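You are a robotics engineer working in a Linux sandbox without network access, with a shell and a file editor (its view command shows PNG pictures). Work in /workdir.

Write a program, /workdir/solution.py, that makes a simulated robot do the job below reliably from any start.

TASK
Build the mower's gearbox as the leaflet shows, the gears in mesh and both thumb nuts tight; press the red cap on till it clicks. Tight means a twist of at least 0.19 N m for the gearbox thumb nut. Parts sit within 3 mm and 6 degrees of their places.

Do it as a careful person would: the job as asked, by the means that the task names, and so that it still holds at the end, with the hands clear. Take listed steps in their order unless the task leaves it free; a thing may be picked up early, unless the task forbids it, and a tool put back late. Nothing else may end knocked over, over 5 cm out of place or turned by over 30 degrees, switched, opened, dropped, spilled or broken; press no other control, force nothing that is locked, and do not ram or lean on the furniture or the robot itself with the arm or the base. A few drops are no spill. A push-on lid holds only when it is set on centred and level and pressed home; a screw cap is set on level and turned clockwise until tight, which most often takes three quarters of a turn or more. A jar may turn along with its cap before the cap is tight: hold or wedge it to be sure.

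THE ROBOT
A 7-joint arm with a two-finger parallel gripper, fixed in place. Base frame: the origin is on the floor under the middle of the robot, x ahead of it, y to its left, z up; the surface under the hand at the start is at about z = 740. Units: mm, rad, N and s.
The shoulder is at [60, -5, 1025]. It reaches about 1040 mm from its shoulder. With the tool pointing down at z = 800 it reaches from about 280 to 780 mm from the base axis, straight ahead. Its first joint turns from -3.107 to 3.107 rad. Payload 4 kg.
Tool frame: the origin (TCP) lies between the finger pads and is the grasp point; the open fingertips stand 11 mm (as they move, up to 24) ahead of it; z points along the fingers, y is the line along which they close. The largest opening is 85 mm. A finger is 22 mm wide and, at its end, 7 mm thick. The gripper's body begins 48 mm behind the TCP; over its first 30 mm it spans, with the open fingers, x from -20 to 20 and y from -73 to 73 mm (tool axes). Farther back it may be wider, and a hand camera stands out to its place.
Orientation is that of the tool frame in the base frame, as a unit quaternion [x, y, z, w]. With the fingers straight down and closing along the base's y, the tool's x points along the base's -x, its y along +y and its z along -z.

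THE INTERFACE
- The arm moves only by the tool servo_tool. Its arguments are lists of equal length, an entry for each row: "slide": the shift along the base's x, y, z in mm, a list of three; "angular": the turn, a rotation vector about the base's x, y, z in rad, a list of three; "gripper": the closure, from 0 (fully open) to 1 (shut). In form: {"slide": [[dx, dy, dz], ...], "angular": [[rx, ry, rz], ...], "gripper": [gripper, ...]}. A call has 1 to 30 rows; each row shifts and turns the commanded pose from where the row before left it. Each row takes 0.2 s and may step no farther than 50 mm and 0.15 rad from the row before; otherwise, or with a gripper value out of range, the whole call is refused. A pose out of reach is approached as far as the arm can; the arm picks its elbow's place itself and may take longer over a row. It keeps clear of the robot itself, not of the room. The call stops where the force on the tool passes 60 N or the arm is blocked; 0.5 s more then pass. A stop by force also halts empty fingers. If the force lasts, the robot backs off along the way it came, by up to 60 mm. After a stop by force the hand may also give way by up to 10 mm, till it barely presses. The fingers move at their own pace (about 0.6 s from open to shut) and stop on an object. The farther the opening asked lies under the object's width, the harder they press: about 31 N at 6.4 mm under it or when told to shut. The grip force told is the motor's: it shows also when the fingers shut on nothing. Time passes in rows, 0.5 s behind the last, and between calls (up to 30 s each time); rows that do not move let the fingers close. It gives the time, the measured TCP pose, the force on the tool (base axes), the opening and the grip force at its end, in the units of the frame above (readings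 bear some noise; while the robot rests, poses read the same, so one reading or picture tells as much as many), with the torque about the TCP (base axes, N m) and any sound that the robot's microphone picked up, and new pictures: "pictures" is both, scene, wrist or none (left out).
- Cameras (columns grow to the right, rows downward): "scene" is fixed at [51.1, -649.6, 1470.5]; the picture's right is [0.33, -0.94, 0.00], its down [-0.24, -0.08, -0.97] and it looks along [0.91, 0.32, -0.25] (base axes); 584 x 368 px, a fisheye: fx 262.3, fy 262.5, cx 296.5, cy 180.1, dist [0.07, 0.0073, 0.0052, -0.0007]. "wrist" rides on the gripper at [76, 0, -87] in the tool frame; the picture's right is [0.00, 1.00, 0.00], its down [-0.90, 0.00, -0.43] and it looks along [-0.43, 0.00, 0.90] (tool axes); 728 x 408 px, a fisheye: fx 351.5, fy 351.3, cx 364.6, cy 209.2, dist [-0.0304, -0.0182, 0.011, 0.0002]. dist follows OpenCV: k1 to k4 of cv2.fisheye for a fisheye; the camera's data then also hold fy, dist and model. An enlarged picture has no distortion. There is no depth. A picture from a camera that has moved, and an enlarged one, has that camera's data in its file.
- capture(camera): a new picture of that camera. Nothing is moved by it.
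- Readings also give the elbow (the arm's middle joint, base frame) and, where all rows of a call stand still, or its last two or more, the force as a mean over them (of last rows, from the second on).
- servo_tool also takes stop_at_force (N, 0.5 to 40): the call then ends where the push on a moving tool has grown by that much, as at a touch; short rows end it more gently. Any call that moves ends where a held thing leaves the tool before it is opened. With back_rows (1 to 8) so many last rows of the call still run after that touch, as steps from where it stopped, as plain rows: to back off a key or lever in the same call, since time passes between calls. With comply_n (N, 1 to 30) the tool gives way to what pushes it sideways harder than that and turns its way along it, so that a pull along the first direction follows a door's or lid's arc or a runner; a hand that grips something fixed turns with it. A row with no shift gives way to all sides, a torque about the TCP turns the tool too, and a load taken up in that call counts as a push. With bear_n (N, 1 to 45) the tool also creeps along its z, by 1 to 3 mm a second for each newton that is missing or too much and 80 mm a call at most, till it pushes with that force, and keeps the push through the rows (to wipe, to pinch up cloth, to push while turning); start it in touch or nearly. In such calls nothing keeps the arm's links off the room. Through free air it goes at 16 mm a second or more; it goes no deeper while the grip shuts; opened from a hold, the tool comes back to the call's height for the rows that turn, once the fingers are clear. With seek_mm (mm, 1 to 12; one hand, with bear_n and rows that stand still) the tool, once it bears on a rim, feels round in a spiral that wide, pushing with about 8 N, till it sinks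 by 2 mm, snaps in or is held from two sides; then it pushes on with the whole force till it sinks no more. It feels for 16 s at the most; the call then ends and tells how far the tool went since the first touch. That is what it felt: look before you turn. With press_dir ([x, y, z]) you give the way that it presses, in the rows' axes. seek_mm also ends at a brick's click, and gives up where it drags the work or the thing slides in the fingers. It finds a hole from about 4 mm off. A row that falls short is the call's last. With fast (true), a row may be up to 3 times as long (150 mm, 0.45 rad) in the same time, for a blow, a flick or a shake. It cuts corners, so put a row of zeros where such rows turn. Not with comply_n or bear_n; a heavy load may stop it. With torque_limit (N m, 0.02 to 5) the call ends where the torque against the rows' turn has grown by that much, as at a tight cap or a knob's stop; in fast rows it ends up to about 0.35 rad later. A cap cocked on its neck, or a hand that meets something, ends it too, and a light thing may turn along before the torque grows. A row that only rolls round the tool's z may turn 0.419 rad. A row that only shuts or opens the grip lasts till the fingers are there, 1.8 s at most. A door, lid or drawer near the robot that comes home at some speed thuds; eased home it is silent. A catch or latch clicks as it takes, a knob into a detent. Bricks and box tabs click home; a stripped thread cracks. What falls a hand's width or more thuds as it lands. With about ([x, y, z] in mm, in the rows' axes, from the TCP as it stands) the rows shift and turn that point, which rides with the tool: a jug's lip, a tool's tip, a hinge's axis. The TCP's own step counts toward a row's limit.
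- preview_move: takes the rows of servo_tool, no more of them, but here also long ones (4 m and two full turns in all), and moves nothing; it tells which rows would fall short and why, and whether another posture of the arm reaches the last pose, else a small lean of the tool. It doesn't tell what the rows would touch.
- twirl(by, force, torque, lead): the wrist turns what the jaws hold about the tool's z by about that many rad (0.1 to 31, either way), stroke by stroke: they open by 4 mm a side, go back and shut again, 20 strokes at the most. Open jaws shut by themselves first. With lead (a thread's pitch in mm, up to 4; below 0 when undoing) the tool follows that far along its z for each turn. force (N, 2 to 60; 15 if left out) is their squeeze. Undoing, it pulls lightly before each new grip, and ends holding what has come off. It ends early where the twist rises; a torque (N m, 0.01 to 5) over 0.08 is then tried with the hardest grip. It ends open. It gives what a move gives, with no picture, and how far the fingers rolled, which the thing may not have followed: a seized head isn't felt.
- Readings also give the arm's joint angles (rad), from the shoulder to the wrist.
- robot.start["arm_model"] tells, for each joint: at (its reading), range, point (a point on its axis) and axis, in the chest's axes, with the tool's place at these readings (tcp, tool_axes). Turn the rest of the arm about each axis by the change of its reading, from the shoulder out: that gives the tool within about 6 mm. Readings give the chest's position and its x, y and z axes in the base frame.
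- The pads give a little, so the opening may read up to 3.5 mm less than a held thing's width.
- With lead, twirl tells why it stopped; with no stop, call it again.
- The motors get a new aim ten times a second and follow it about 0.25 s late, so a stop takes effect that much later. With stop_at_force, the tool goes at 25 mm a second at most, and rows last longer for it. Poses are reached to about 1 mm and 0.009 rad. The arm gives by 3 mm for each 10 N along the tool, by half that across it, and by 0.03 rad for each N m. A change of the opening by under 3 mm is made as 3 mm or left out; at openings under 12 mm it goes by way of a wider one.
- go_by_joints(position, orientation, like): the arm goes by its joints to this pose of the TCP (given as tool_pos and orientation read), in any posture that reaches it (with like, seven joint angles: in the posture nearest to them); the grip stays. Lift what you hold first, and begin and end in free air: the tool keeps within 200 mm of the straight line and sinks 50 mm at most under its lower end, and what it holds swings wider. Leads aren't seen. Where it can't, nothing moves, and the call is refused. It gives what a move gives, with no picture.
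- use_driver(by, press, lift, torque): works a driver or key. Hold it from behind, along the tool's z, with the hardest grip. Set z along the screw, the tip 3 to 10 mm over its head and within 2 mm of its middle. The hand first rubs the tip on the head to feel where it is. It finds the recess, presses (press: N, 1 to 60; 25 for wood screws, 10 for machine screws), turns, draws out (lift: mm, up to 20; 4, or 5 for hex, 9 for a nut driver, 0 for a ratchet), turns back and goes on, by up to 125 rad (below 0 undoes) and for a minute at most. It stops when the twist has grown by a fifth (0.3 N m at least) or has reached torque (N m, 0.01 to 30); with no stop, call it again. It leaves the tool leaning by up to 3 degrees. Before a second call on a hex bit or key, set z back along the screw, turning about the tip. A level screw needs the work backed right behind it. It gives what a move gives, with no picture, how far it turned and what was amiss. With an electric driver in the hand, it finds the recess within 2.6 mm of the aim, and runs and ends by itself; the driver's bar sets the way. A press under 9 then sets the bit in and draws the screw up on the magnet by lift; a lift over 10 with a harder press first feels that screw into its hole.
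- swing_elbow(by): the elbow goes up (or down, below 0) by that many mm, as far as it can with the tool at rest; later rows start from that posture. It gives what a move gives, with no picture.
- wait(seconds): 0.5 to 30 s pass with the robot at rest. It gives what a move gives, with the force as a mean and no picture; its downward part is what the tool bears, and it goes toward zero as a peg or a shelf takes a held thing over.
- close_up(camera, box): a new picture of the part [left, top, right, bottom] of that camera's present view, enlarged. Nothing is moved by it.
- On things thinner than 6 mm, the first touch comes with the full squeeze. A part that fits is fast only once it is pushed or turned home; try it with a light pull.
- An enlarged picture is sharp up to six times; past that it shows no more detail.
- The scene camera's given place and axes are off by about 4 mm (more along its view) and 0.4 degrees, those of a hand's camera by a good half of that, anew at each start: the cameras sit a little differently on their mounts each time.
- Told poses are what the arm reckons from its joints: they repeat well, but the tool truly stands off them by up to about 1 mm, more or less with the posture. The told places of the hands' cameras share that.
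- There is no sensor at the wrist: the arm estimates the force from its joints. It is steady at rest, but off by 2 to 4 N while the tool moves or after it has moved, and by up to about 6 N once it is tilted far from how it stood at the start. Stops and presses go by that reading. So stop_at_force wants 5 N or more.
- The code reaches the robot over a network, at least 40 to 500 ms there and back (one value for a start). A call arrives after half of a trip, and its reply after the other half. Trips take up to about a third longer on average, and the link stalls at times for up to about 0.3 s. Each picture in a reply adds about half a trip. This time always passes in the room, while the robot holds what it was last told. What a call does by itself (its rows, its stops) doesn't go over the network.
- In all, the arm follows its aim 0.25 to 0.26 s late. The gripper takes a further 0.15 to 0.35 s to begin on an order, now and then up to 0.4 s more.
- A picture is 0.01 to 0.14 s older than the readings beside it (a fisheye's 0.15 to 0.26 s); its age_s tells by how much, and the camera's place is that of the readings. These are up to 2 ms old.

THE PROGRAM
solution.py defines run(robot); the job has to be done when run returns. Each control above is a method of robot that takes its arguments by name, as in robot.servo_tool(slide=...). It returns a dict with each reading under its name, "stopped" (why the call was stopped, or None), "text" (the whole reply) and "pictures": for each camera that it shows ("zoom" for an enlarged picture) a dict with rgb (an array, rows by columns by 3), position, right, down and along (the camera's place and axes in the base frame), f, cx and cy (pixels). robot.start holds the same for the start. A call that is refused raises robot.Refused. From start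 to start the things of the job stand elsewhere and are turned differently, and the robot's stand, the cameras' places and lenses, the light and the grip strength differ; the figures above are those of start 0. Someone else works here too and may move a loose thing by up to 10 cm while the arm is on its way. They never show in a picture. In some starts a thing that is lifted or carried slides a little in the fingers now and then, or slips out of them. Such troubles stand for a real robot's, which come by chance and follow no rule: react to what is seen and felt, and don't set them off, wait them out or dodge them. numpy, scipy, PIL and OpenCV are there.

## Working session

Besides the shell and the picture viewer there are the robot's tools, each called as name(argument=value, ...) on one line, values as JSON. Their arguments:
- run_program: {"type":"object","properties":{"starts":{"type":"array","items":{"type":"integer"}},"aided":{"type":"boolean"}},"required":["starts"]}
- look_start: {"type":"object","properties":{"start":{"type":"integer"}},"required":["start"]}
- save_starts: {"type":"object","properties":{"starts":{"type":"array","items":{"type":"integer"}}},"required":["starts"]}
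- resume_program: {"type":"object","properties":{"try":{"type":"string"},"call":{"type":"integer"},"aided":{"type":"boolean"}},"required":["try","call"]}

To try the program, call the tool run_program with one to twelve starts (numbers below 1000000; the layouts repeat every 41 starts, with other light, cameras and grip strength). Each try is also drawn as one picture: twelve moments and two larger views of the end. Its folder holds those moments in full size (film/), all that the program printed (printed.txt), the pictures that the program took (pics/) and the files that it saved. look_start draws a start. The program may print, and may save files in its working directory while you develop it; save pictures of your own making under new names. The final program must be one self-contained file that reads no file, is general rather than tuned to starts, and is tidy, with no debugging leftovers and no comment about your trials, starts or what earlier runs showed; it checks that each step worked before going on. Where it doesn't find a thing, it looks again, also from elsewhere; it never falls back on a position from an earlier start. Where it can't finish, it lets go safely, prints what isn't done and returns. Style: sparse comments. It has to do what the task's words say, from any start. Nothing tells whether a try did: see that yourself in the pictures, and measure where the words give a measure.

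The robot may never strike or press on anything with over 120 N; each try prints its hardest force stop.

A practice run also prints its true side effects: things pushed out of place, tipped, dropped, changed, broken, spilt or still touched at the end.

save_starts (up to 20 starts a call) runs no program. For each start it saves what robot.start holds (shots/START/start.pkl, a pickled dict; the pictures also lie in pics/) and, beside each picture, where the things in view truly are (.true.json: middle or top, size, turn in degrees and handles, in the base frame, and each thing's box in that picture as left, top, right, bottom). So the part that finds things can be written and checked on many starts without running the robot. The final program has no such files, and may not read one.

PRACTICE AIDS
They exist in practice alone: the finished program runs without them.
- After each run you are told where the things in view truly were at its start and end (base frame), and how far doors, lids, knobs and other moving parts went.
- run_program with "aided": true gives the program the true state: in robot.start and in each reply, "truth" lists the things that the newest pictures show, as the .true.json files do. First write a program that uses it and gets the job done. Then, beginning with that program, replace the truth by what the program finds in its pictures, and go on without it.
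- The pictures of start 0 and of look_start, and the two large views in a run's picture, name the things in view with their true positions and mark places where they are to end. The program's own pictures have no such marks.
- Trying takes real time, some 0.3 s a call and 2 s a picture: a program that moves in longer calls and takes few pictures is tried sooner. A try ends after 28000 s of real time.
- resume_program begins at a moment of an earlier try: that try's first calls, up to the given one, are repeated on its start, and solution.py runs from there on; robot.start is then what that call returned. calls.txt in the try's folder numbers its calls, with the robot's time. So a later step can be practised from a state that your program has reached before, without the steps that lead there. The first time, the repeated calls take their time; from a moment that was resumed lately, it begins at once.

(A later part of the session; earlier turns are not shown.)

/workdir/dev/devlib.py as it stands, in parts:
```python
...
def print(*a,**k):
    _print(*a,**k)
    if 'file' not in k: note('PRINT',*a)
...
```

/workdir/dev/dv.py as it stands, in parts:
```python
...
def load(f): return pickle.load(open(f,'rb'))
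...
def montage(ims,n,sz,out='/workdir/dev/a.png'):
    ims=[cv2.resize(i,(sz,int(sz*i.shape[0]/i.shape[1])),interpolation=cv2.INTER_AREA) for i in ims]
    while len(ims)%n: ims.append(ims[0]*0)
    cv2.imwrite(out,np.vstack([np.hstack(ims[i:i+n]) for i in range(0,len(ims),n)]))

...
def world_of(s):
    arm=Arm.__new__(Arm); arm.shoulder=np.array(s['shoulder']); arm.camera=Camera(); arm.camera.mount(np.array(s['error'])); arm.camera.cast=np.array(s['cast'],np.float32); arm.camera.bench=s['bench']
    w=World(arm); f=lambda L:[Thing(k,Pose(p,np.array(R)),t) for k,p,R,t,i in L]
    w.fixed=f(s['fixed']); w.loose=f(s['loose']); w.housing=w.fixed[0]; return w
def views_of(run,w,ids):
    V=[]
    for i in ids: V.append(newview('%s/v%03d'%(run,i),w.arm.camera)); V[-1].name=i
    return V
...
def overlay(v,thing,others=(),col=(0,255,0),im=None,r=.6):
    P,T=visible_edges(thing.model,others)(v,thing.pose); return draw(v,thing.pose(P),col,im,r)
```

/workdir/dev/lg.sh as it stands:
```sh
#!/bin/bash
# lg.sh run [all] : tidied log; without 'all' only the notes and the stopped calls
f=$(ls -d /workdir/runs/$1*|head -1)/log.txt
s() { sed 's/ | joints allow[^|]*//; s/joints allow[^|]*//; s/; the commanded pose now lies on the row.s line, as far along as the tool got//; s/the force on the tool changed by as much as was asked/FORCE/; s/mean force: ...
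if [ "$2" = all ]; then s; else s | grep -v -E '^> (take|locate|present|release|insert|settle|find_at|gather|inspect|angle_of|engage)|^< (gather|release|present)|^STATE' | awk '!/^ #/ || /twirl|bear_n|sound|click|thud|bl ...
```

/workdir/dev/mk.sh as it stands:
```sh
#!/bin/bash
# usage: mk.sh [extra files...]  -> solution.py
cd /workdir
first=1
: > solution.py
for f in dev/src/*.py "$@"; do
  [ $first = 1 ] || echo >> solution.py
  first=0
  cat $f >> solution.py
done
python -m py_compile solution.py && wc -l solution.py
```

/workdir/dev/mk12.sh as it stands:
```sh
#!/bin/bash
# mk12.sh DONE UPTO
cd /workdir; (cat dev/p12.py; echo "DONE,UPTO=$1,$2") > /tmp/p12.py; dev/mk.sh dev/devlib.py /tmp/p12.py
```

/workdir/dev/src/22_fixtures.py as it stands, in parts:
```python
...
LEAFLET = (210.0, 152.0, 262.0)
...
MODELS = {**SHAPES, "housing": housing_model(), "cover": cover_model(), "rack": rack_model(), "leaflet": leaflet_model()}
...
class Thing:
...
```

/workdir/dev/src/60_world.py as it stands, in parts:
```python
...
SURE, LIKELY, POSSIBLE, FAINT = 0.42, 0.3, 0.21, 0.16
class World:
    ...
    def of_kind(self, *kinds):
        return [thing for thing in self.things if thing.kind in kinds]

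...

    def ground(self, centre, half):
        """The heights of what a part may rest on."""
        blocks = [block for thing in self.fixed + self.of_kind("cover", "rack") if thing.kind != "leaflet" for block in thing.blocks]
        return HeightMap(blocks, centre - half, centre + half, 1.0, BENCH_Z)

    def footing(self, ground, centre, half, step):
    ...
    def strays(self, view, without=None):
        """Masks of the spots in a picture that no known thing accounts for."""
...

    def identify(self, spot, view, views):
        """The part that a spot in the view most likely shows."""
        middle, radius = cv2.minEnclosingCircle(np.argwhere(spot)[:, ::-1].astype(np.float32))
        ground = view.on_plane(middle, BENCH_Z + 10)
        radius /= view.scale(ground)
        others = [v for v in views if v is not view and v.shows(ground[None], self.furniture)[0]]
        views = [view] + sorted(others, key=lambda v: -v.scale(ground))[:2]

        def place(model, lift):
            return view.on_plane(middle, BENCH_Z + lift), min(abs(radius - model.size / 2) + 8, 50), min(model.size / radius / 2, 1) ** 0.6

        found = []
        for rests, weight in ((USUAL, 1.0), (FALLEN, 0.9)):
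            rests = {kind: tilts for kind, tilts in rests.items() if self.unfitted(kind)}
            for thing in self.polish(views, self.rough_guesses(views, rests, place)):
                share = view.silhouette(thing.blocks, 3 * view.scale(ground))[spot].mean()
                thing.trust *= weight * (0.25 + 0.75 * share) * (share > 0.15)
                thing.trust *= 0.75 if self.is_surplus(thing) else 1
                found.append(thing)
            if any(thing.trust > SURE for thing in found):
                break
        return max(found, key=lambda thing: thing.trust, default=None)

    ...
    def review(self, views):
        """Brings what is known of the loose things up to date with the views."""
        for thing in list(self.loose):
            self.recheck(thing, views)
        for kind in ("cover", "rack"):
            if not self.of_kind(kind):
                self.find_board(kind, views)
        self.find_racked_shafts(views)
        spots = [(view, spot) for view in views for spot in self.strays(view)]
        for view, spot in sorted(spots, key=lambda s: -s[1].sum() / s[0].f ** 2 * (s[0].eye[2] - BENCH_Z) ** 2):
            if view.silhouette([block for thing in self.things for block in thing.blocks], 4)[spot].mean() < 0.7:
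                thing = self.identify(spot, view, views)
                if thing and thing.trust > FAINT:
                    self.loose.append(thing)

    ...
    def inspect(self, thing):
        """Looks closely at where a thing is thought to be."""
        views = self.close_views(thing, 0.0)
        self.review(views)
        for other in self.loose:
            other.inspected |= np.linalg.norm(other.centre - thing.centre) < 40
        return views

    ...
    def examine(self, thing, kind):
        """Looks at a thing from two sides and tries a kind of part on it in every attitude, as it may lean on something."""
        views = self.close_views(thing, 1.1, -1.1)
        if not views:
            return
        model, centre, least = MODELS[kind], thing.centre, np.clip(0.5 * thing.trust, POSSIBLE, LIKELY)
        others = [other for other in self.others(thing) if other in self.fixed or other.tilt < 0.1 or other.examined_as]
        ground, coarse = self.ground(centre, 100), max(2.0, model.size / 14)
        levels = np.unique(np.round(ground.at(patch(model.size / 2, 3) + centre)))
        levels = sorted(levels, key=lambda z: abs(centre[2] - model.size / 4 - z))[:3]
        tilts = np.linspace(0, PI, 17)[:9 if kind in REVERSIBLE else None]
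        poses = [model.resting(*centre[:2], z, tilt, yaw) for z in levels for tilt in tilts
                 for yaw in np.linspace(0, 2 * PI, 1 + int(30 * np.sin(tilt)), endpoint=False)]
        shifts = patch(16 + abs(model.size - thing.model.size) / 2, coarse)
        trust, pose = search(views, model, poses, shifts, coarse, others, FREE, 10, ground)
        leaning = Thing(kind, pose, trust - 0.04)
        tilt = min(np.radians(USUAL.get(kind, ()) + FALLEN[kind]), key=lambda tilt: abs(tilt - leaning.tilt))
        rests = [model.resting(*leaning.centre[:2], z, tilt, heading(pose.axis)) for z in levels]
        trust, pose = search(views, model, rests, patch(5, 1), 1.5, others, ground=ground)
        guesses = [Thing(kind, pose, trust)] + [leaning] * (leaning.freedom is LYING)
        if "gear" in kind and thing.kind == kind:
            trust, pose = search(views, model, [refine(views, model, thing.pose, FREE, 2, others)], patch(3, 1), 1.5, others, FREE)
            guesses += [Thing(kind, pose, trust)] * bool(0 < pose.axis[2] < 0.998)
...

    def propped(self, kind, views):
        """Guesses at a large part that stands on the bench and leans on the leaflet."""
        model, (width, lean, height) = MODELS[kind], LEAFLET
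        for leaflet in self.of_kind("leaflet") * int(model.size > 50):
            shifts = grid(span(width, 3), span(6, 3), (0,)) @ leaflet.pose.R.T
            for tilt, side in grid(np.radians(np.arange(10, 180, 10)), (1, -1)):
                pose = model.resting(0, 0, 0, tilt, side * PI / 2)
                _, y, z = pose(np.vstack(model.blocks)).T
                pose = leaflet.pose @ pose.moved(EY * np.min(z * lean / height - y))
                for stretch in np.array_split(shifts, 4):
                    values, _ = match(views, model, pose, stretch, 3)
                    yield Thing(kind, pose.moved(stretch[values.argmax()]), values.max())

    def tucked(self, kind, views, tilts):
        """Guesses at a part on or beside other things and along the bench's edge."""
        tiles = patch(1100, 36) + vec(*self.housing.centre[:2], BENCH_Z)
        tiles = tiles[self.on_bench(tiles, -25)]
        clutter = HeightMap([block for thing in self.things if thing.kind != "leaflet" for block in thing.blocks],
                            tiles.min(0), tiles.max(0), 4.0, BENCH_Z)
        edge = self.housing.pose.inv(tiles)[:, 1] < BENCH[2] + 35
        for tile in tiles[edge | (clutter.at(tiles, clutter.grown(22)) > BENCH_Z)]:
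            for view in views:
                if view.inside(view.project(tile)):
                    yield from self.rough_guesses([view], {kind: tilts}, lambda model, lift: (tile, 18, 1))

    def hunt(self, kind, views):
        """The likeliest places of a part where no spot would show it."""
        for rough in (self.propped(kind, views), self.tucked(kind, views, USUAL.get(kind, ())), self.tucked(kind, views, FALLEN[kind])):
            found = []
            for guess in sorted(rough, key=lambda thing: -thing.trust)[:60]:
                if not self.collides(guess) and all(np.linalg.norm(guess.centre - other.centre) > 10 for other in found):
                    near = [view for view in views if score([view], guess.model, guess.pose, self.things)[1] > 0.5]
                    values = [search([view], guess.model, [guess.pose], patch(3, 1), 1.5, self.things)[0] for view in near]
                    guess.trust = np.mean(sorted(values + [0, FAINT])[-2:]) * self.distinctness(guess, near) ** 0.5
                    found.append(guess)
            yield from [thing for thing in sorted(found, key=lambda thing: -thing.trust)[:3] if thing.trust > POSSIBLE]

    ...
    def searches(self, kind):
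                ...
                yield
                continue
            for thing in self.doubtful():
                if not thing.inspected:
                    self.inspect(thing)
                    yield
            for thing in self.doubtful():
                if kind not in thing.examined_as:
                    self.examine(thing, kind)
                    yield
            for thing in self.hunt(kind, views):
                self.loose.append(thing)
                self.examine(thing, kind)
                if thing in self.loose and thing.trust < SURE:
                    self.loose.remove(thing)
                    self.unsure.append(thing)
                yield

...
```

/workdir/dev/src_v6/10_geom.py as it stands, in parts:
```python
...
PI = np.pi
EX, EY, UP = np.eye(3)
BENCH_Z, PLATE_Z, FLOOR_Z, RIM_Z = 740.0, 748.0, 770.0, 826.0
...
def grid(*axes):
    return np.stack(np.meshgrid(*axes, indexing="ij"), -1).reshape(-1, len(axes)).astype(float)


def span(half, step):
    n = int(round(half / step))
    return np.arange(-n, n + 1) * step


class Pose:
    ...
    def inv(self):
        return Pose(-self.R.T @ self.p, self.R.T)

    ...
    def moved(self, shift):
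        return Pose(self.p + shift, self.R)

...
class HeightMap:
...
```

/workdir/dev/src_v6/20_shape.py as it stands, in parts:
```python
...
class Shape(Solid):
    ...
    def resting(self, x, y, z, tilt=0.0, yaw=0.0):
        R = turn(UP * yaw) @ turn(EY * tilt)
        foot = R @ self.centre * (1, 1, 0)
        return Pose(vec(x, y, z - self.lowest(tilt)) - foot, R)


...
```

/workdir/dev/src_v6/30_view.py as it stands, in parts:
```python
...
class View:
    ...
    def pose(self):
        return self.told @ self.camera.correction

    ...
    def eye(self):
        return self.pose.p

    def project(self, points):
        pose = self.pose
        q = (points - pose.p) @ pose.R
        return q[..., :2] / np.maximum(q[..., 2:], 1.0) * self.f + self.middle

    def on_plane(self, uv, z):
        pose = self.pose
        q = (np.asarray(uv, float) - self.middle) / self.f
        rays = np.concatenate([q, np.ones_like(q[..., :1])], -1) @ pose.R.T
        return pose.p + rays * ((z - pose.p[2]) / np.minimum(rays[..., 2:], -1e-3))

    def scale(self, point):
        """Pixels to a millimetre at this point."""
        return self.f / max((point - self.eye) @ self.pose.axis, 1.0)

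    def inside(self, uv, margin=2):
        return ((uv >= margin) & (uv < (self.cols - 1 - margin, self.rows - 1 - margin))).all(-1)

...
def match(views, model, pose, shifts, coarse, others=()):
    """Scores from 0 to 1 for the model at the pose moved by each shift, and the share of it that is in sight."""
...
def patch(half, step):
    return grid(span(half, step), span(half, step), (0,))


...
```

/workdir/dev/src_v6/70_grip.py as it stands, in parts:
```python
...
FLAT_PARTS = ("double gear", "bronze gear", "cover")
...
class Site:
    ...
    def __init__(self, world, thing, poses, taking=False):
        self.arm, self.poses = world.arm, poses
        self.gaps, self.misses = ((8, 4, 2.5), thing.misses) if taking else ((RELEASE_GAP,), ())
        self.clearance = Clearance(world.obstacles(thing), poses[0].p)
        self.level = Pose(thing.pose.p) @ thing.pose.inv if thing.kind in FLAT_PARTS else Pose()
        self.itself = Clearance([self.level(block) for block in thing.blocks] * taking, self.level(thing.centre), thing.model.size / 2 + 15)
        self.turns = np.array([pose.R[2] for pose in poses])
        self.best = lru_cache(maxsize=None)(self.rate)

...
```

```bash
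cd /workdir && cat dev/dv.py | head -40; sed -n 1,25p dev/t24.py
```

```text
import glob,pickle,sys,time
for _f in sorted(glob.glob('/workdir/dev/src/*.py')): exec(compile(open(_f).read(),_f,'exec'))
np.set_printoptions(precision=2,suppress=True,linewidth=170)
def load(f): return pickle.load(open(f,'rb'))
def draw(view,P,col=(0,255,0),im=None,r=1):
    if im is None: im=np.ascontiguousarray((255*(view.rgb[:,:,::-1]/255)**0.8).astype(np.uint8))
    for u in view.project(P):
        if np.abs(u).max()<5000: cv2.circle(im,(int(u[0]*16),int(u[1]*16)),int(r*16),col,-1,cv2.LINE_AA,4)
    return im
def montage(ims,n,sz,out='/workdir/dev/a.png'):
    ims=[cv2.resize(i,(sz,int(sz*i.shape[0]/i.shape[1])),interpolation=cv2.INTER_AREA) for i in ims]
    while len(ims)%n: ims.append(ims[0]*0)
    cv2.imwrite(out,np.vstack([np.hstack(ims[i:i+n]) for i in range(0,len(ims),n)]))

def oldview(f,cam):
    d=load(f); return View(d['pic'],cam,Pose(d['pos'],Rotation.from_quat(d['quat']).as_matrix()),d['w'])
def newview(f,cam):
    d=load(f+'.pkl'); p,R=d['told']
    v=View(dict(rgb=cv2.imread(f+'.png')[:,:,::-1],position=p,right=R[:,0],down=R[:,1],along=R[:,2],f=d['f'],cx=d['middle'][0],cy=d['middle'][1]),cam,Pose(*d['tool']),d['opening'])
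    v.truth=d.get('truth'); return v
NAMES={'bronze bushing':'bushing','belt pulley':'pulley','gearbox thumb nut':'thumb nut','gearbox cover':'cover'}
class FakeArm:
    def __init__(s): s.camera=Camera()
def world_of(s):
    arm=Arm.__new__(Arm); arm.shoulder=np.array(s['shoulder']); arm.camera=Camera(); arm.camera.mount(np.array(s['error'])); arm.camera.cast=np.array(s['cast'],np.float32); arm.camera.bench=s['bench']
    w=World(arm); f=lambda L:[Thing(k,Pose(p,np.array(R)),t) for k,p,R,t,i in L]
    w.fixed=f(s['fixed']); w.loose=f(s['loose']); w.housing=w.fixed[0]; return w
def views_of(run,w,ids):
    V=[]
    for i in ids: V.append(newview('%s/v%03d'%(run,i),w.arm.camera)); V[-1].name=i
    return V
def crop(v,c,half,im=None,size=240):
    u=v.project(c).astype(int); h=int(half*v.scale(c)); im=draw(v,c[:0].reshape(0,3)) if im is None else im
    im=cv2.copyMakeBorder(im,h+400,h+400,h+400,h+400,0); return cv2.resize(im[u[1]+400:u[1]+400+2*h,u[0]+400:u[0]+400+2*h],(size,size),interpolation=cv2.INTER_CUBIC)
def overlay(v,thing,others=(),col=(0,255,0),im=None,r=.6):
    P,T=visible_edges(thing.model,others)(v,thing.pose); return draw(v,thing.pose(P),col,im,r)
from dv import *
for r in sys.argv[1:]:
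    run=glob.glob('/workdir/runs/%s_*'%r)[0]; ids=sorted(int(f[-7:-4]) for f in glob.glob(run+'/v*.pkl'))[-14:]
    w=world_of(load(run+'/v%03d.pkl'%ids[-1])['state']); H=w.housing.pose
    w.loose=[t for t in w.loose if t.kind!='cover']
    V=views_of(run,w,ids)
    T=[t for v in V for t in v.truth or [] if t['name']=='gearbox cover'][0]; print(r,'true',H.inv(T['centre']),T['tilt'],T['yaw'])
    def rep(n):
        for c in w.of_kind('cover'): print('  ',n,H.inv(c.centre),'tilt %.1f yaw %.1f trust %.2f'%(np.degrees(c.tilt),np.degrees(c.pose.yaw),c.trust),'%.0fs'%(time.time()-t0))
        w.loose=[t for t in w.loose if t.kind!='cover']
    t0=time.time(); w.find_board('cover',V[:1]); rep('flat near'); w.find_board('cover',V[4:]); rep('flat overview')
    t0=time.time(); w.survey=lambda r:V[1:4]; w.find_leaning_cover(); rep('leaning')
```

```bash
cd /workdir/dev && cat > t26.py <<'E'
from dv import *
run='/workdir/runs/052_start38'
w=world_of(load(run+'/state_rebuilt.pkl')); H=w.housing.pose
V=views_of(run,w,range(2,17))
L=w.of_kind('leaflet')[0]; print(H.inv(L.pose.p),np.degrees(L.pose.yaw-H.yaw),H.inv(L.pose((0,76,131))))
ims=[overlay(v,L,r=1.2) for v in V if v.inside(v.project(L.pose((0,20,30))),-250)]
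montage(ims[:6],3,430)
E
python t26.py
```

```text
[  7.11 212.23 740.  ] -0.025599254445418298 [  7.14 288.23 871.  ]
```

View /workdir/dev/a.png

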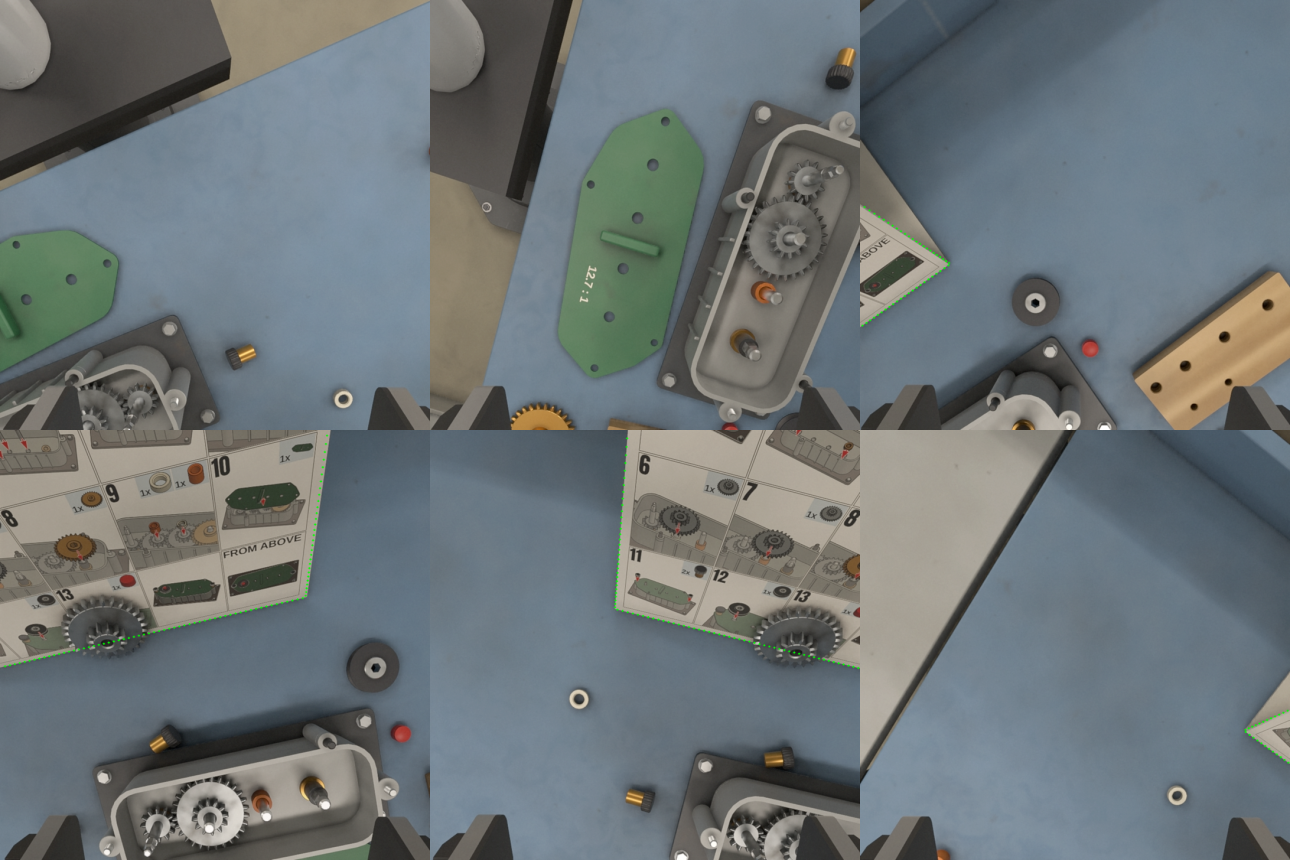

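```bash
cd /workdir && python - <<'E'
p='dev/src/60_world.py'; s=open(p).read()
old=s[s.index('    def propped(self, kind, views):'):s.index('    def tucked(self')]
new='''    def propped(self, kind, views):
        """Guesses at a wheel that stands on the bench and leans on the leaflet."""
        model, (width, lean, height) = MODELS[kind], LEAFLET
        for leaflet in self.of_kind("leaflet") * int(model.radius > model.height):
            shifts = grid(span(width, 2.5), span(5, 2.5) - 3, (0,)) @ leaflet.pose.R.T
            for slope in np.radians(np.arange(20, 61, 5)):
                for pose in (model.resting(0, 0, 0, slope, -PI / 2), model.resting(0, 0, 0, PI - slope, PI / 2)):
                    _, y, z = pose(np.vstack(model.blocks)).T
                    pose = leaflet.pose @ pose.moved(EY * np.min(z * lean / height - y))
                    for stretch in np.array_split(shifts, 5):
                        values, _ = match(views, model, pose, stretch, 2.5)
                        yield Thing(kind, pose.moved(stretch[values.argmax()]), values.max())

'''
s=s.replace(old,new); open(p,'w').write(s)
p='dev/src/70_grip.py'; s=open(p).read()
s=s.replace("thing.pose.inv if thing.kind in FLAT_PARTS else Pose()","thing.pose.inv if taking and thing.kind in FLAT_PARTS else Pose()")
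open(p,'w').write(s)
E
cd dev; cat > t27.py <<'E'
from dv import *
for run,ids in (('/workdir/runs/052_start38',range(2,12)),('/workdir/runs/052_start38',range(24,34)),('/workdir/runs/051_start38',range(2,12))):
    w=world_of(load(run+'/state_rebuilt.pkl')); H=w.housing.pose
    w.loose=[t for t in w.loose if t.kind!='double gear']
    V=views_of(run,w,ids)
    w.tucked=lambda *a:[]
    for kind in ('double gear','bronze gear','pulley'):
        t0=time.time()
        R=sorted(w.propped(kind,V),key=lambda t:-t.trust)[:4]
        print(kind,'rough',[(H.inv(t.centre).round(0).tolist(),round(np.degrees(t.tilt)),round(float(t.trust),2)) for t in R])
        print('   hunt',[(H.inv(t.centre).round(0).tolist(),round(np.degrees(t.tilt)),round(float(t.trust),2)) for t in w.hunt(kind,V)],'%.0fs'%(time.time()-t0))
E
python t27.py
```

```text
double gear rough [([-3.0, 217.0, 778.0], 120, 0.35), ([-165.0, 226.0, 785.0], 60, 0.32), ([-3.0, 216.0, 785.0], 60, 0.32), ([87.0, 226.0, 785.0], 60, 0.32)]
   hunt [([170.0, 226.0, 785.0], 60, 0.27), ([-75.0, 226.0, 785.0], 60, 0.25), ([-3.0, 217.0, 778.0], 120, 0.24)] 3s
bronze gear rough [([-3.0, 220.0, 775.0], 130, 0.12), ([-3.0, 223.0, 777.0], 125, 0.11), ([-0.0, 218.0, 779.0], 120, 0.1), ([87.0, 228.0, 783.0], 60, 0.09)]
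   hunt [] 2s
pulley rough [([-8.0, 216.0, 765.0], 130, 0.2), ([-8.0, 214.0, 763.0], 135, 0.2), ([-8.0, 214.0, 767.0], 50, 0.18), ([-8.0, 218.0, 766.0], 125, 0.17)]
   hunt [] 3s
double gear rough [([-3.0, 217.0, 778.0], 120, 0.35), ([87.0, 226.0, 785.0], 60, 0.33), ([-3.0, 216.0, 785.0], 60, 0.31), ([170.0, 226.0, 785.0], 60, 0.31)]
   hunt [([-3.0, 217.0, 778.0], 120, 0.28), ([-75.0, 226.0, 785.0], 60, 0.26), ([170.0, 226.0, 785.0], 60, 0.25)] 3s
bronze gear rough [([-5.0, 220.0, 775.0], 130, 0.11), ([-3.0, 223.0, 777.0], 125, 0.1), ([87.0, 226.0, 783.0], 60, 0.1), ([-0.0, 221.0, 779.0], 120, 0.1)]
   hunt [] 2s
pulley rough [([-5.0, 216.0, 765.0], 130, 0.19), ([-5.0, 214.0, 763.0], 135, 0.19), ([-8.0, 214.0, 767.0], 50, 0.18), ([-5.0, 212.0, 768.0], 55, 0.17)]
   hunt [] 3s
double gear rough [([-6.0, 211.0, 782.0], 50, 0.33), ([-158.0, 222.0, 785.0], 60, 0.3), ([-6.0, 214.0, 778.0], 120, 0.29), ([169.0, 226.0, 785.0], 60, 0.28)]
   hunt [([-13.0, 223.0, 785.0], 60, 0.29), ([169.0, 226.0, 785.0], 60, 0.28), ([-6.0, 211.0, 782.0], 50, 0.27)] 3s
bronze gear rough [([7.0, 216.0, 779.0], 120, 0.1), ([-3.0, 218.0, 775.0], 130, 0.09), ([-3.0, 218.0, 777.0], 125, 0.09), ([87.0, 227.0, 783.0], 60, 0.08)]
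   hunt [] 2s
pulley rough [([-6.0, 212.0, 767.0], 50, 0.18), ([-3.0, 211.0, 763.0], 135, 0.17), ([-6.0, 213.0, 765.0], 130, 0.17), ([-8.0, 210.0, 766.0], 125, 0.16)]
   hunt [] 3s
```

```bash
cd /workdir/dev; cat > t28.py <<'E'
from dv import *
import os
from multiprocessing import Pool
def one(a):
    run,st,ids=a
    w=world_of(load(run+'/'+st)); H=w.housing.pose
    w.loose=[t for t in w.loose if not(t.kind=='double gear' and H.inv(t.centre)[1]>170 and st!='state_00.pkl')]
    V=views_of(run,w,ids)
    out=[]
    for v in V:
        for s in w.strays(v):
            g=v.on_plane(np.argwhere(s)[:,::-1].mean(0),BENCH_Z+10)
            out.append((H.inv(g)[:2].round(0).astype(int).tolist(),int(s.sum()/v.scale(g)**2)))
    return run[-11:],out
jobs=[('/workdir/runs/052_start38','state_rebuilt.pkl',range(2,12)),('/workdir/runs/051_start38','state_rebuilt.pkl',range(2,12))]
jobs+=[(os.path.dirname(f),'state_00.pkl',range(2,12)) for f in sorted(glob.glob('/workdir/runs/0[34]*/state_00.pkl'))[-18:]]
with Pool(4) as p:
    for r in p.map(one,jobs): print(*r)
E
nproc; python t28.py
```

```text
2
052_start38 [([24, 204], 44), ([-10, 203], 236), ([-32, 203], 55), ([2, 204], 232)]
051_start38 [([347, -243], 194), ([322, -53], 19), ([266, 354], 85), ([21, 202], 37), ([-5, 202], 107), ([321, -36], 18), ([-34, 200], 72), ([5, 200], 373), ([-272, -83], 229), ([-439, -108], 162)]
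036_start48 []
036_start49 [([-118, 56], 31)]
036_start50 [([-100, 361], 10)]
036_start51 []
038_start52 [([336, -20], 136), ([345, -19], 14), ([472, -12], 13), ([349, -16], 15), ([338, -18], 65)]
038_start53 [([20, -266], 136)]
038_start54 [([-279, -8], 27), ([-105, 15], 23)]
038_start55 [([18, -271], 120)]
038_start56 [([45, -267], 102)]
038_start57 []
039_start58 []
039_start59 []
039_start60 []
039_start61 []
039_start62 []
039_start64 [([291, -270], 33)]
41_start103 []
041_start63 [([322, 367], 86), ([-80, 51], 47)]
```

```bash
cd /workdir/dev; grep -n -A45 -E "^> examine <double" ../runs/052_start38/log.txt | grep -E "examine|look" | cut -c1-150 | head -20;  grep -n -A25 -E "^> examine <double" ../runs/051_start38/log.txt | grep -E "examine|look" | cut -c1-150 | head; ls t2*.py; sed -n 1,40p t22.py
```

```text
160:> examine <double gear [ -1.9 230.2 784.7] tilt 60 trust 0.33> double gear
164-  #142 look v034 [ -2. 230. 785.]
169-  #147 look v035 [ -2. 230. 785.]
170-< examine None <double gear [ -2.  216.4 786.5] tilt 66 trust 0.21> true [ -3.  214.8 783. ] tilt 55 z [728.0, 837.0] yaw -12 12s
171:> examine <double gear [169.1 227.1 784.7] tilt 60 trust 0.28> double gear
175-  #151 look v036 [169. 227. 785.]
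179-  #155 look v037 [169. 227. 785.]
180-< examine None <double gear [168.3 234.8 779.1] tilt 108 trust 0.44> true [ -3.  214.8 783. ] tilt 55 z [728.0, 837.0] yaw -12 10s
186-  #159 look v038 [168. 235. 779.]
192:> examine <double gear [174.5 238.3 779.1] tilt 108 trust 0.32> double gear
197-  #164 look v039 [174. 238. 779.]
202-  #169 look v040 [174. 238. 779.]
203-< examine None <double gear [173.3 234.2 779. ] tilt 108 trust 0.16> true [ -3.  214.8 783. ] tilt 55 z [728.0, 837.0] yaw -12 12s
208-  #174 look v041 [173. 234. 740.]
213-  #179 look v042 [ 14. 215. 740.]
214:> examine <double gear [ -1.9 230.2 784.7] tilt 60 trust 0.30> double gear
219-  #184 look v043 [ -2. 230. 785.]
224-  #189 look v044 [ -2. 230. 785.]
225-< examine None <double gear [ -4.1 215.  784.3] tilt 57 trust 0.43> true [ -3.  214.8 783. ] tilt 55 z [728.0, 837.0] yaw -12 12s
232-  #194 look v045 [ -4. 215. 784.]
90:> examine <double gear [ -3.3 215.6 752. ] tilt 180 trust 0.19> double gear
96-  #83 look v019 [ -3. 216. 752.]
101-  #88 look v020 [ -3. 216. 752.]
102-< examine None <double gear [-10.1 212.5 783.2] tilt 56 trust 0.27> true [ -6.1 210.9 783. ] tilt 55 z [728.0, 837.0] yaw -11 13s
107-  #93 look v021 [ -4. 216. 740.]
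114-  #98 look v022 [ -5. 212. 783.]
t2.py
t20.py
t21.py
t22.py
t23.py
t24.py
t25.py
t26.py
t27.py
t28.py
from dv import *
run='/workdir/runs/040_start59'
w=world_of(load(run+'/v160.pkl')['state']); V=views_of(run,w,[159,160]); H=w.housing.pose
th=[t for t in w.loose if t.kind=='bronze gear'][0]; m=th.model
w.close_views=lambda *a:V
w.examine(th,th.kind); print(H.inv(th.centre),np.degrees(th.tilt),th.trust,th in w.loose)
src=Site(w,th,spins(th.pose,24,heading(th.pose.R[2])),taking=True)
p=plan_carry([h for h in holds(th.kind) if h.lean<.28],src,Site(w,th,spins(H@Pose((180,0,804.5))))); print(p and (p.cost,p.hold.lean,p.opening))
tg=Site(w,th,spins(H@Pose((180,0,804.5))))
for h in holds(th.kind):
    if h.lean<.28 and (src.best(h)[0]<99 or tg.best(h)[0]<99): print(round(np.degrees(h.lean)),h.pose.p.round(1),round(src.best(h)[0],2),round(tg.best(h)[0],2))
h=[h for h in holds(th.kind) if h.lean<.01 and h.pose.p[0]==0]
for x in h:
  for pose in src.poses[::6]:
    tool=pose@x.pose.inv; P=tool(hand_points(round(x.width+5))); print(x.pose.p,src.itself(P),src.clearance(P),w.arm.ease(tool))
```

```bash
cd /workdir/dev; cat > t29.py <<'E'
from dv import *
ims=[]
for run,ids,at in (('052',(34,35),(-2,230,785)),('052',(43,44),(-2,230,785)),('051',(19,20),(-3,216,752)),('052',(36,37),(169,227,785)),('052',(39,40),(174,238,779))):
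    run='/workdir/runs/%s_start38'%run
    w=world_of(load(run+'/state_rebuilt.pkl')); H=w.housing.pose
    w.loose=[t for t in w.loose if t.kind!='double gear']
    V=views_of(run,w,ids); w.close_views=lambda *a:V
    m=MODELS['double gear']; th=Thing('double gear',m.resting(*H(at)[:2],740),0.2); w.loose.append(th)
    t0=time.time(); w.examine(th,'double gear'); print(ids,H.inv(th.centre),'%.0f %.2f'%(np.degrees(th.tilt),th.trust),th in w.loose,'%.0fs'%(time.time()-t0))
    ims+=[overlay(v,th,r=1) for v in V]
montage(ims,4,330)
E
python t29.py
```

```text
(34, 35) [ -3.99 214.86 783.96] 57 0.42 True 4s
(43, 44) [ -4.07 214.94 784.4 ] 57 0.43 True 3s
(19, 20) [-10.26 211.29 783.47] 52 0.25 True 4s
(36, 37) [168.27 234.77 779.06] 108 0.44 True 4s
(39, 40) [168.08 236.39 780.85] 105 0.20 False 4s
```

View /workdir/dev/a.png

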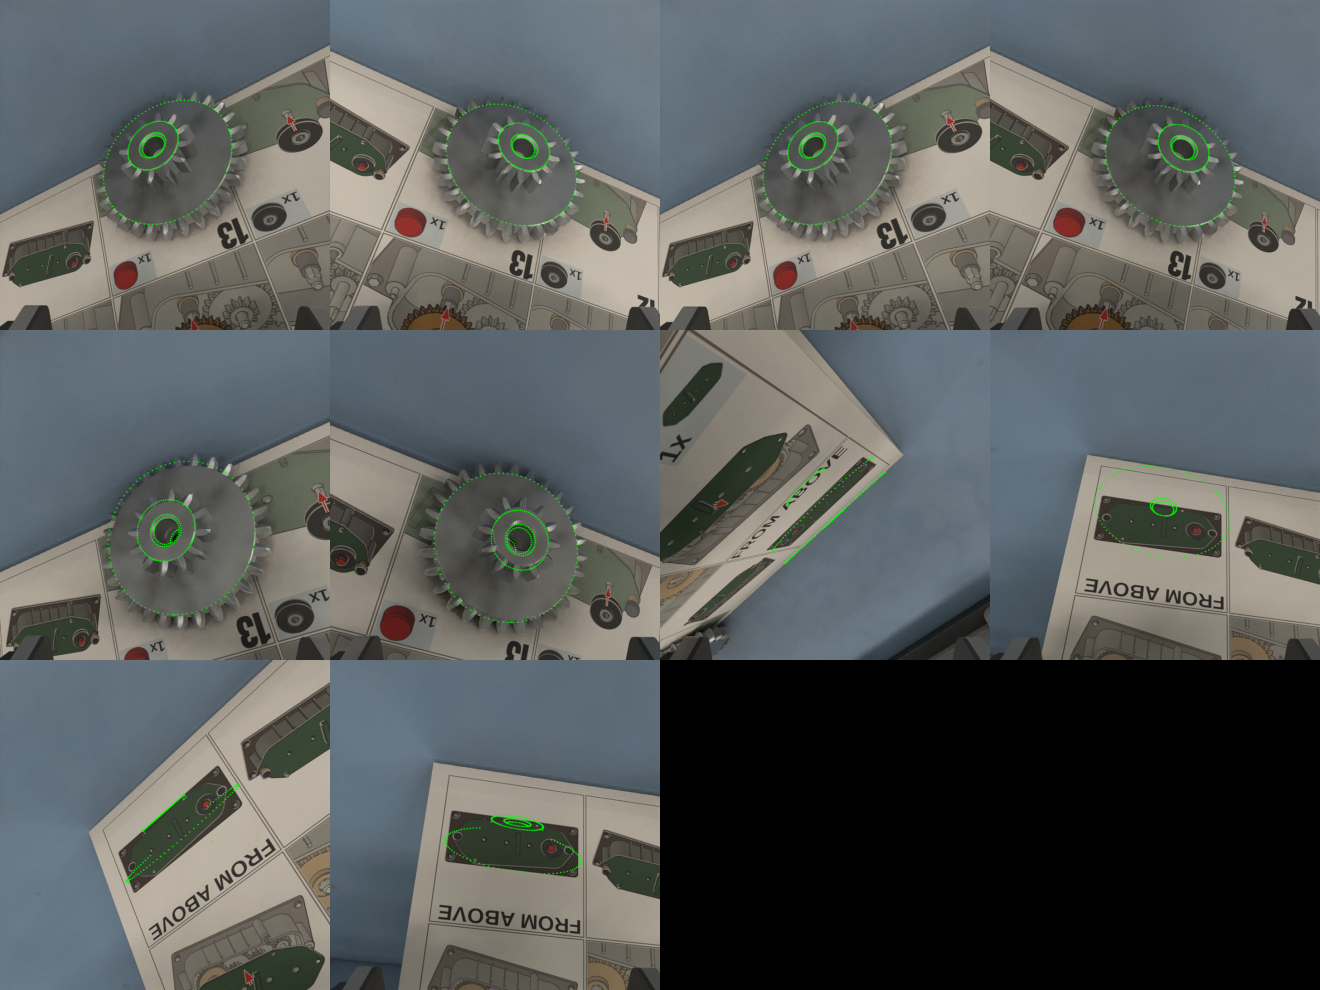

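```bash
cd /workdir && python - <<'E'
p='dev/src/60_world.py'; s=open(p).read()
def rep(a,b):
    global s
    assert s.count(a)==1,(a,s.count(a))
    s=s.replace(a,b)
rep('''    def ground(self, centre, half):
        """The heights of what a part may rest on."""
        blocks = [block for thing in self.fixed + self.of_kind("cover", "rack") if thing.kind != "leaflet" for block in thing.blocks]
        return HeightMap(blocks, centre - half, centre + half, 1.0, BENCH_Z)
''','''    def ground(self, centre, half, sloping=False):
        """The heights of what a part may rest on, with or without the slope of the leaflet."""
        blocks = [block for thing in self.fixed + self.of_kind("cover", "rack") if thing.kind != "leaflet" for block in thing.blocks]
        blocks += [block - 20 * UP for leaflet in self.of_kind("leaflet") * sloping for block in leaflet.blocks]
        return HeightMap(blocks, centre - half, centre + half, 1.0, BENCH_Z)
''')
rep('''        ground, coarse = self.ground(centre, 100), max(2.0, model.size / 14)
        levels = np.unique(np.round(ground.at(patch(model.size / 2, 3) + centre)))
''','''        ground, coarse = self.ground(centre, 100, sloping=True), max(2.0, model.size / 14)
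        levels = np.unique(np.round(self.ground(centre, 100).at(patch(model.size / 2, 3) + centre)))
''')
rep('''        shifts = patch(16 + abs(model.size - thing.model.size) / 2, coarse)
''','''        shifts = patch(16 + abs(model.size - thing.model.size) / 2 + (thing.trust < FAINT) * model.size / 3, coarse)
''')
rep('''        spots = [(view, spot) for view in views for spot in self.strays(view)]
        for view, spot in sorted(spots, key=lambda s: -s[1].sum() / s[0].f ** 2 * (s[0].eye[2] - BENCH_Z) ** 2):
''','''        for _, view, spot in self.spots(views):
''')
rep('''    def identify(self, spot, view, views):''','''    def spots(self, views):
        """The strays of all the views as (area, view, mask), the largest first."""
        return sorted(((spot.sum() * ((view.eye[2] - BENCH_Z) / view.f) ** 2, view, spot) for view in views for spot in self.strays(view)),
                      key=lambda entry: -entry[0])

    def identify(self, spot, view, views):''')
rep('''        """The likeliest places of a part where no spot would show it."""
''','''        """Where a part may be: at the spots that were not made out, then where no spot would show it."""
        places = []
        for area, view, spot in self.spots(views):
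            place = view.on_plane(np.argwhere(spot)[:, ::-1].mean(0), BENCH_Z + 10)
            if area > 40 and len(places) < 4 and all(np.linalg.norm(place - other) > 30 for other in places):
                places.append(place)
                yield Thing(kind, MODELS[kind].resting(*place[:2], BENCH_Z), 0.0)
''')
rep('''                self.examine(thing, kind)
                if thing in self.loose and thing.trust < SURE:
                    self.loose.remove(thing)
''','''                self.examine(thing, kind)
                if thing in self.loose and thing.trust < SURE and "gear" in kind:
                    self.inspect(thing)
                if thing in self.loose and thing.trust < SURE:
                    self.loose.remove(thing)
''')
open(p,'w').write(s)
E
cd dev; sed -i 's/740),0.2)/740),0.0)/' t29.py; python t29.py; sed -i "s/for kind in ('double gear','bronze gear','pulley')/for kind in ('double gear',)/" t27.py; python t27.py
```

```text
(34, 35) [ -3.98 214.89 783.89] 56 0.43 True 5s
(43, 44) [ -4.07 214.94 784.4 ] 57 0.43 True 4s
(19, 20) [-10.26 211.29 783.47] 52 0.25 True 5s
(36, 37) [169.42 221.21 782.62] 72 0.28 True 4s
(39, 40) [155.   217.18 784.31] 83 0.24 True 4s
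double gear rough [([-3.0, 217.0, 778.0], 120, 0.35), ([-165.0, 226.0, 785.0], 60, 0.32), ([-3.0, 216.0, 785.0], 60, 0.32), ([87.0, 226.0, 785.0], 60, 0.32)]
   hunt [([-10.0, 203.0, 752.0], 0, 0.0), ([24.0, 204.0, 752.0], 0, 0.0), ([170.0, 226.0, 785.0], 60, 0.27), ([-75.0, 226.0, 785.0], 60, 0.25), ([-3.0, 217.0, 778.0], 120, 0.24)] 4s
double gear rough [([-3.0, 217.0, 778.0], 120, 0.35), ([87.0, 226.0, 785.0], 60, 0.33), ([-3.0, 216.0, 785.0], 60, 0.31), ([170.0, 226.0, 785.0], 60, 0.31)]
   hunt [([4.0, 203.0, 752.0], 0, 0.0), ([-32.0, 203.0, 752.0], 0, 0.0), ([-3.0, 217.0, 778.0], 120, 0.28), ([-75.0, 226.0, 785.0], 60, 0.26), ([170.0, 226.0, 785.0], 60, 0.25)] 3s
double gear rough [([-6.0, 211.0, 782.0], 50, 0.33), ([-158.0, 222.0, 785.0], 60, 0.3), ([-6.0, 214.0, 778.0], 120, 0.29), ([169.0, 226.0, 785.0], 60, 0.28)]
   hunt [([5.0, 200.0, 752.0], 0, 0.0), ([-272.0, -83.0, 752.0], 0, 0.0), ([347.0, -243.0, 752.0], 0, 0.0), ([-439.0, -108.0, 752.0], 0, 0.0), ([-13.0, 223.0, 785.0], 60, 0.29), ([169.0, 226.0, 785.0], 60, 0.28), ([-6.0, 211.0, 782.0], 50, 0.27)] 4s
```

```bash
cd /workdir && dev/mk12.sh 11 12
```

```text
2625 solution.py
```

resume_program(try="050_start38", call=410, aided=true)

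```text
start 38: the program ran to its end; ended at 2264 s after 641 calls; force stops 0; side effects: gear cluster0 is still touched; picture: runs/053_start38/film.png
truly, at the start (base frame, mm): bronze bushing middle [514.0, 190.0, 751.0], turned -140.0 degrees; plain shaft middle [425.0, -361.0, 788.0], turned -85.0 degrees; dowel pin middle [584.0, -211.0, 754.0], turned 65.0 degrees; bronze bushing middle [587.0, -137.0, 751.0], turned 71.0 degrees; plain shaft middle [429.0, -403.0, 788.0], turned -85.0 degrees; dowel pin middle [594.0, -180.0, 754.0], turned -25.0 degrees; short spacer middle [379.0, 84.0, 744.0], turned -50.0 degrees; double gear middle [550.0, 325.0, 752.0], turned -6.0 degrees; long spacer middle [337.0, 396.0, 751.0], turned -28.0 degrees; long spacer middle [582.0, 147.0, 751.0], turned -103.0 degrees; double gear middle [409.0, 260.0, 752.0], turned 163.0 degrees; short spacer middle [573.0, 202.0, 744.0], turned 53.0 degrees; input shaft middle [549.0, -477.0, 794.0], turned 36.0 degrees; output shaft middle [367.0, -641.0, 780.0], turned 4.0 degrees; bronze gear middle [280.0, -401.0, 749.0], turned -115.0 degrees; gearbox cover middle [315.0, -146.0, 752.0], turned -89.0 degrees
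truly, at the end (base frame, mm): bronze bushing middle [470.0, -200.0, 767.0], turned 175.0 degrees; plain shaft middle [470.0, -80.0, 794.0], turned 141.0 degrees; dowel pin middle [531.0, -215.0, 829.0], turned -115.0 degrees; double gear middle [473.0, -141.0, 857.0], turned 79.0 degrees; long spacer middle [337.0, 396.0, 751.0], turned -28.0 degrees; long spacer middle [470.0, -140.0, 781.0], turned -128.0 degrees; double gear middle [470.0, -80.0, 791.0], turned 55.0 degrees; short spacer middle [573.0, 202.0, 744.0], turned 53.0 degrees; input shaft middle [469.0, -19.0, 810.0], turned -129.0 degrees; output shaft middle [470.0, -200.0, 796.0], turned -11.0 degrees; bronze gear middle [280.0, -401.0, 749.0], turned -115.0 degrees; gearbox cover middle [315.0, -146.0, 752.0], turned -89.0 degrees; belt pulley middle [588.0, -298.0, 749.0], turned 53.0 degrees; gearbox thumb nut middle [558.0, -44.0, 752.0], turned 160.0 degrees; gearbox thumb nut middle [472.0, 105.0, 752.0], turned 90.0 degrees; red shaft cap middle [505.0, -320.0, 747.0], turned -147.0 degrees
Trouble: the double gear did not go into its place.
Trouble: the double gear did not go into its place.
Trouble: the double gear did not go into its place.
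a step kept failing
```

```bash
cd /workdir && dev/lg.sh 053 | cut -c1-190 | grep -v "^< locate\|^ phase\|^ @" | head -50
```

```text
> overview
< overview [v002 v003 v004 v005 v006 v007] 21s
housing [474.02 -19.44 0. ] [ 1.15 0.54 -0.98 2.81 -9.55 6.82]
['<cover [ 126.2 -155.1 752. ] tilt 0 trust 0.57>', '<rack [432.6 -56.6 752. ] tilt 0 trust 0.74>', '<bronze gear [ 384.6 -189.5 749.5] tilt 0 trust 0.71>', '<pulley [277. 117.8 748.9] tilt 
===== 11 double gear t 904.6
< angle_of 0.46 <double gear [ 60. 0. 791.] tilt 0 trust 1.00> true [ 60.6 -3.3 791. ] tilt 0 z [779.0, 803.0] yaw 146 9s
> fetch double gear <P [120. 0. 792.]> 0.27
< inspect [v018] <thumb nut [-123.1 -0.1 751.8] tilt 79 trust 0.57> no truth 3s
< inspect [v019] <thumb nut [ 25. 82. 751.8] tilt 79 trust 0.51> no truth 2s
> examine <thumb nut [-123.1 -0.1 751.8] tilt 79 trust 0.57> double gear
< examine None <thumb nut [-124.1 0.5 751.7] tilt 79 trust 0.36> no truth 11s
> examine <thumb nut [ 25. 82. 751.8] tilt 79 trust 0.51> double gear
< examine None <thumb nut [ 24. 81.6 751.6] tilt 80 trust 0.24> no truth 16s
> overview
< overview [v024 v025 v026 v027 v028 v029] 23s
< inspect [v034] <pulley [152.8 91.3 768. ] tilt 90 trust 0.00> true [277.1 117.5 749. ] tilt 0 z [740.0, 758.0] yaw 144 10s
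< inspect [v035] <thumb nut [ 25.1 82.4 751.7] tilt 80 trust 0.51> no truth 3s
> examine <thumb nut [ 25.1 82.4 751.7] tilt 80 trust 0.51> double gear
< examine None <thumb nut [ 25.4 84.1 751.6] tilt 79 trust 0.09> no truth 16s
> examine <short spacer [183.1 73.2 758.9] tilt 90 trust 0.24> double gear
< examine None <short spacer [183.1 73.2 758.9] tilt 90 trust 0.00> true [-222.7 96.1 744. ] tilt 0 z [740.0, 749.0] yaw 144 18s
> examine <double gear [ 25.4 88.5 752. ] tilt 0 trust 0.00> double gear
< examine None <double gear [ 56.4 90.9 793.9] tilt 93 trust 0.21> true [ 60.6 -3.3 791. ] tilt 0 z [779.0, 803.0] yaw 146 19s
> examine <double gear [ 5.2 200.1 752. ] tilt 0 trust 0.00> double gear
< examine None <double gear [-11. 212.5 778.7] tilt 53 trust 0.24> true [ -6.1 210.9 783. ] tilt 55 z [728.0, 837.0] yaw -11 13s
< inspect [v044] <double gear [ -3.7 212.2 778.7] tilt 55 trust 0.42> true [ -6.1 210.9 783. ] tilt 55 z [728.0, 837.0] yaw -11 5s
> examine <double gear [-274. -86.8 752. ] tilt 0 trust 0.00> double gear
< examine None <double gear [-274. -86.8 752. ] tilt 0 trust 0.00> true [ 60.6 -3.3 791. ] tilt 0 z [779.0, 803.0] yaw 146 9s
> examine <double gear [ 339. -238.2 752. ] tilt 0 trust 0.00> double gear
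< examine None <double gear [ 368. -271.3 784.9] tilt 89 trust 0.37> true [ 60.6 -3.3 791. ] tilt 0 z [779.0, 803.0] yaw 146 13s
< inspect [v049] <double gear [ 368. -271.3 784.9] tilt 89 trust 0.00> true [ 60.6 -3.3 791. ] tilt 0 z [779.0, 803.0] yaw 146 4s
> examine <double gear [-50.7 222.8 784.7] tilt 60 trust 0.31> double gear
< examine None <double gear [-53.6 222.2 784.8] tilt 58 trust 0.16> true [ -6.1 210.9 783. ] tilt 55 z [728.0, 837.0] yaw -11 12s
> examine <double gear [ -3.2 214.3 777.7] tilt 120 trust 0.30> double gear
< examine None <double gear [ -6.3 217.2 777.7] tilt 120 trust 0.13> true [ -6.1 210.9 783. ] tilt 55 z [728.0, 837.0] yaw -11 12s
> examine <double gear [169.3 225. 784.7] tilt 60 trust 0.27> double gear
< examine None <double gear [163.7 222.5 785.8] tilt 108 trust 0.22> true [ -6.1 210.9 783. ] tilt 55 z [728.0, 837.0] yaw -11 9s
< inspect [v056] <double gear [166.1 226. 785.8] tilt 107 trust 0.22> true [ -6.1 210.9 783. ] tilt 55 z [728.0, 837.0] yaw -11 3s
> examine <double gear [-11.4 28.6 876. ] tilt 0 trust 0.27> double gear
< examine None <double gear [ -7.2 28.4 876. ] tilt 0 trust 0.06> true [ 60.6 -3.3 791. ] tilt 0 z [779.0, 803.0] yaw 146 20s
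> examine <double gear [ 30.7 26.1 866. ] tilt 0 trust 0.26> double gear
< examine None <double gear [ 30.6 22.1 866. ] tilt 0 trust 0.08> true [ 60.6 -3.3 791. ] tilt 0 z [779.0, 803.0] yaw 146 19s
> examine <double gear [207.9 7.4 782. ] tilt 0 trust 0.26> double gear
< examine None <double gear [195.9 17.1 819.7] tilt 41 trust 0.08> true [ 60.6 -3.3 791. ] tilt 0 z [779.0, 803.0] yaw 146 13s
> examine <double gear [ 66.9 8.6 815. ] tilt 180 trust 0.38> double gear
< examine None <double gear [ 63.1 10.3 815. ] tilt 180 trust 0.06> true [ 60.6 -3.3 791. ] tilt 0 z [779.0, 803.0] yaw 146 19s
> examine <double gear [ -8.1 7.6 802. ] tilt 180 trust 0.28> double gear
< examine None <double gear [-21.3 19.3 833.4] tilt 111 trust 0.11> true [ 60.6 -3.3 791. ] tilt 0 z [779.0, 803.0] yaw 146 15s
> examine <double gear [ 67.1 -6.4 815. ] tilt 180 trust 0.28> double gear
< examine None <double gear [ 68.5 -2.7 815. ] tilt 180 trust 0.10> true [ 60.6 -3.3 791. ] tilt 0 z [779.0, 803.0] yaw 146 18s
```

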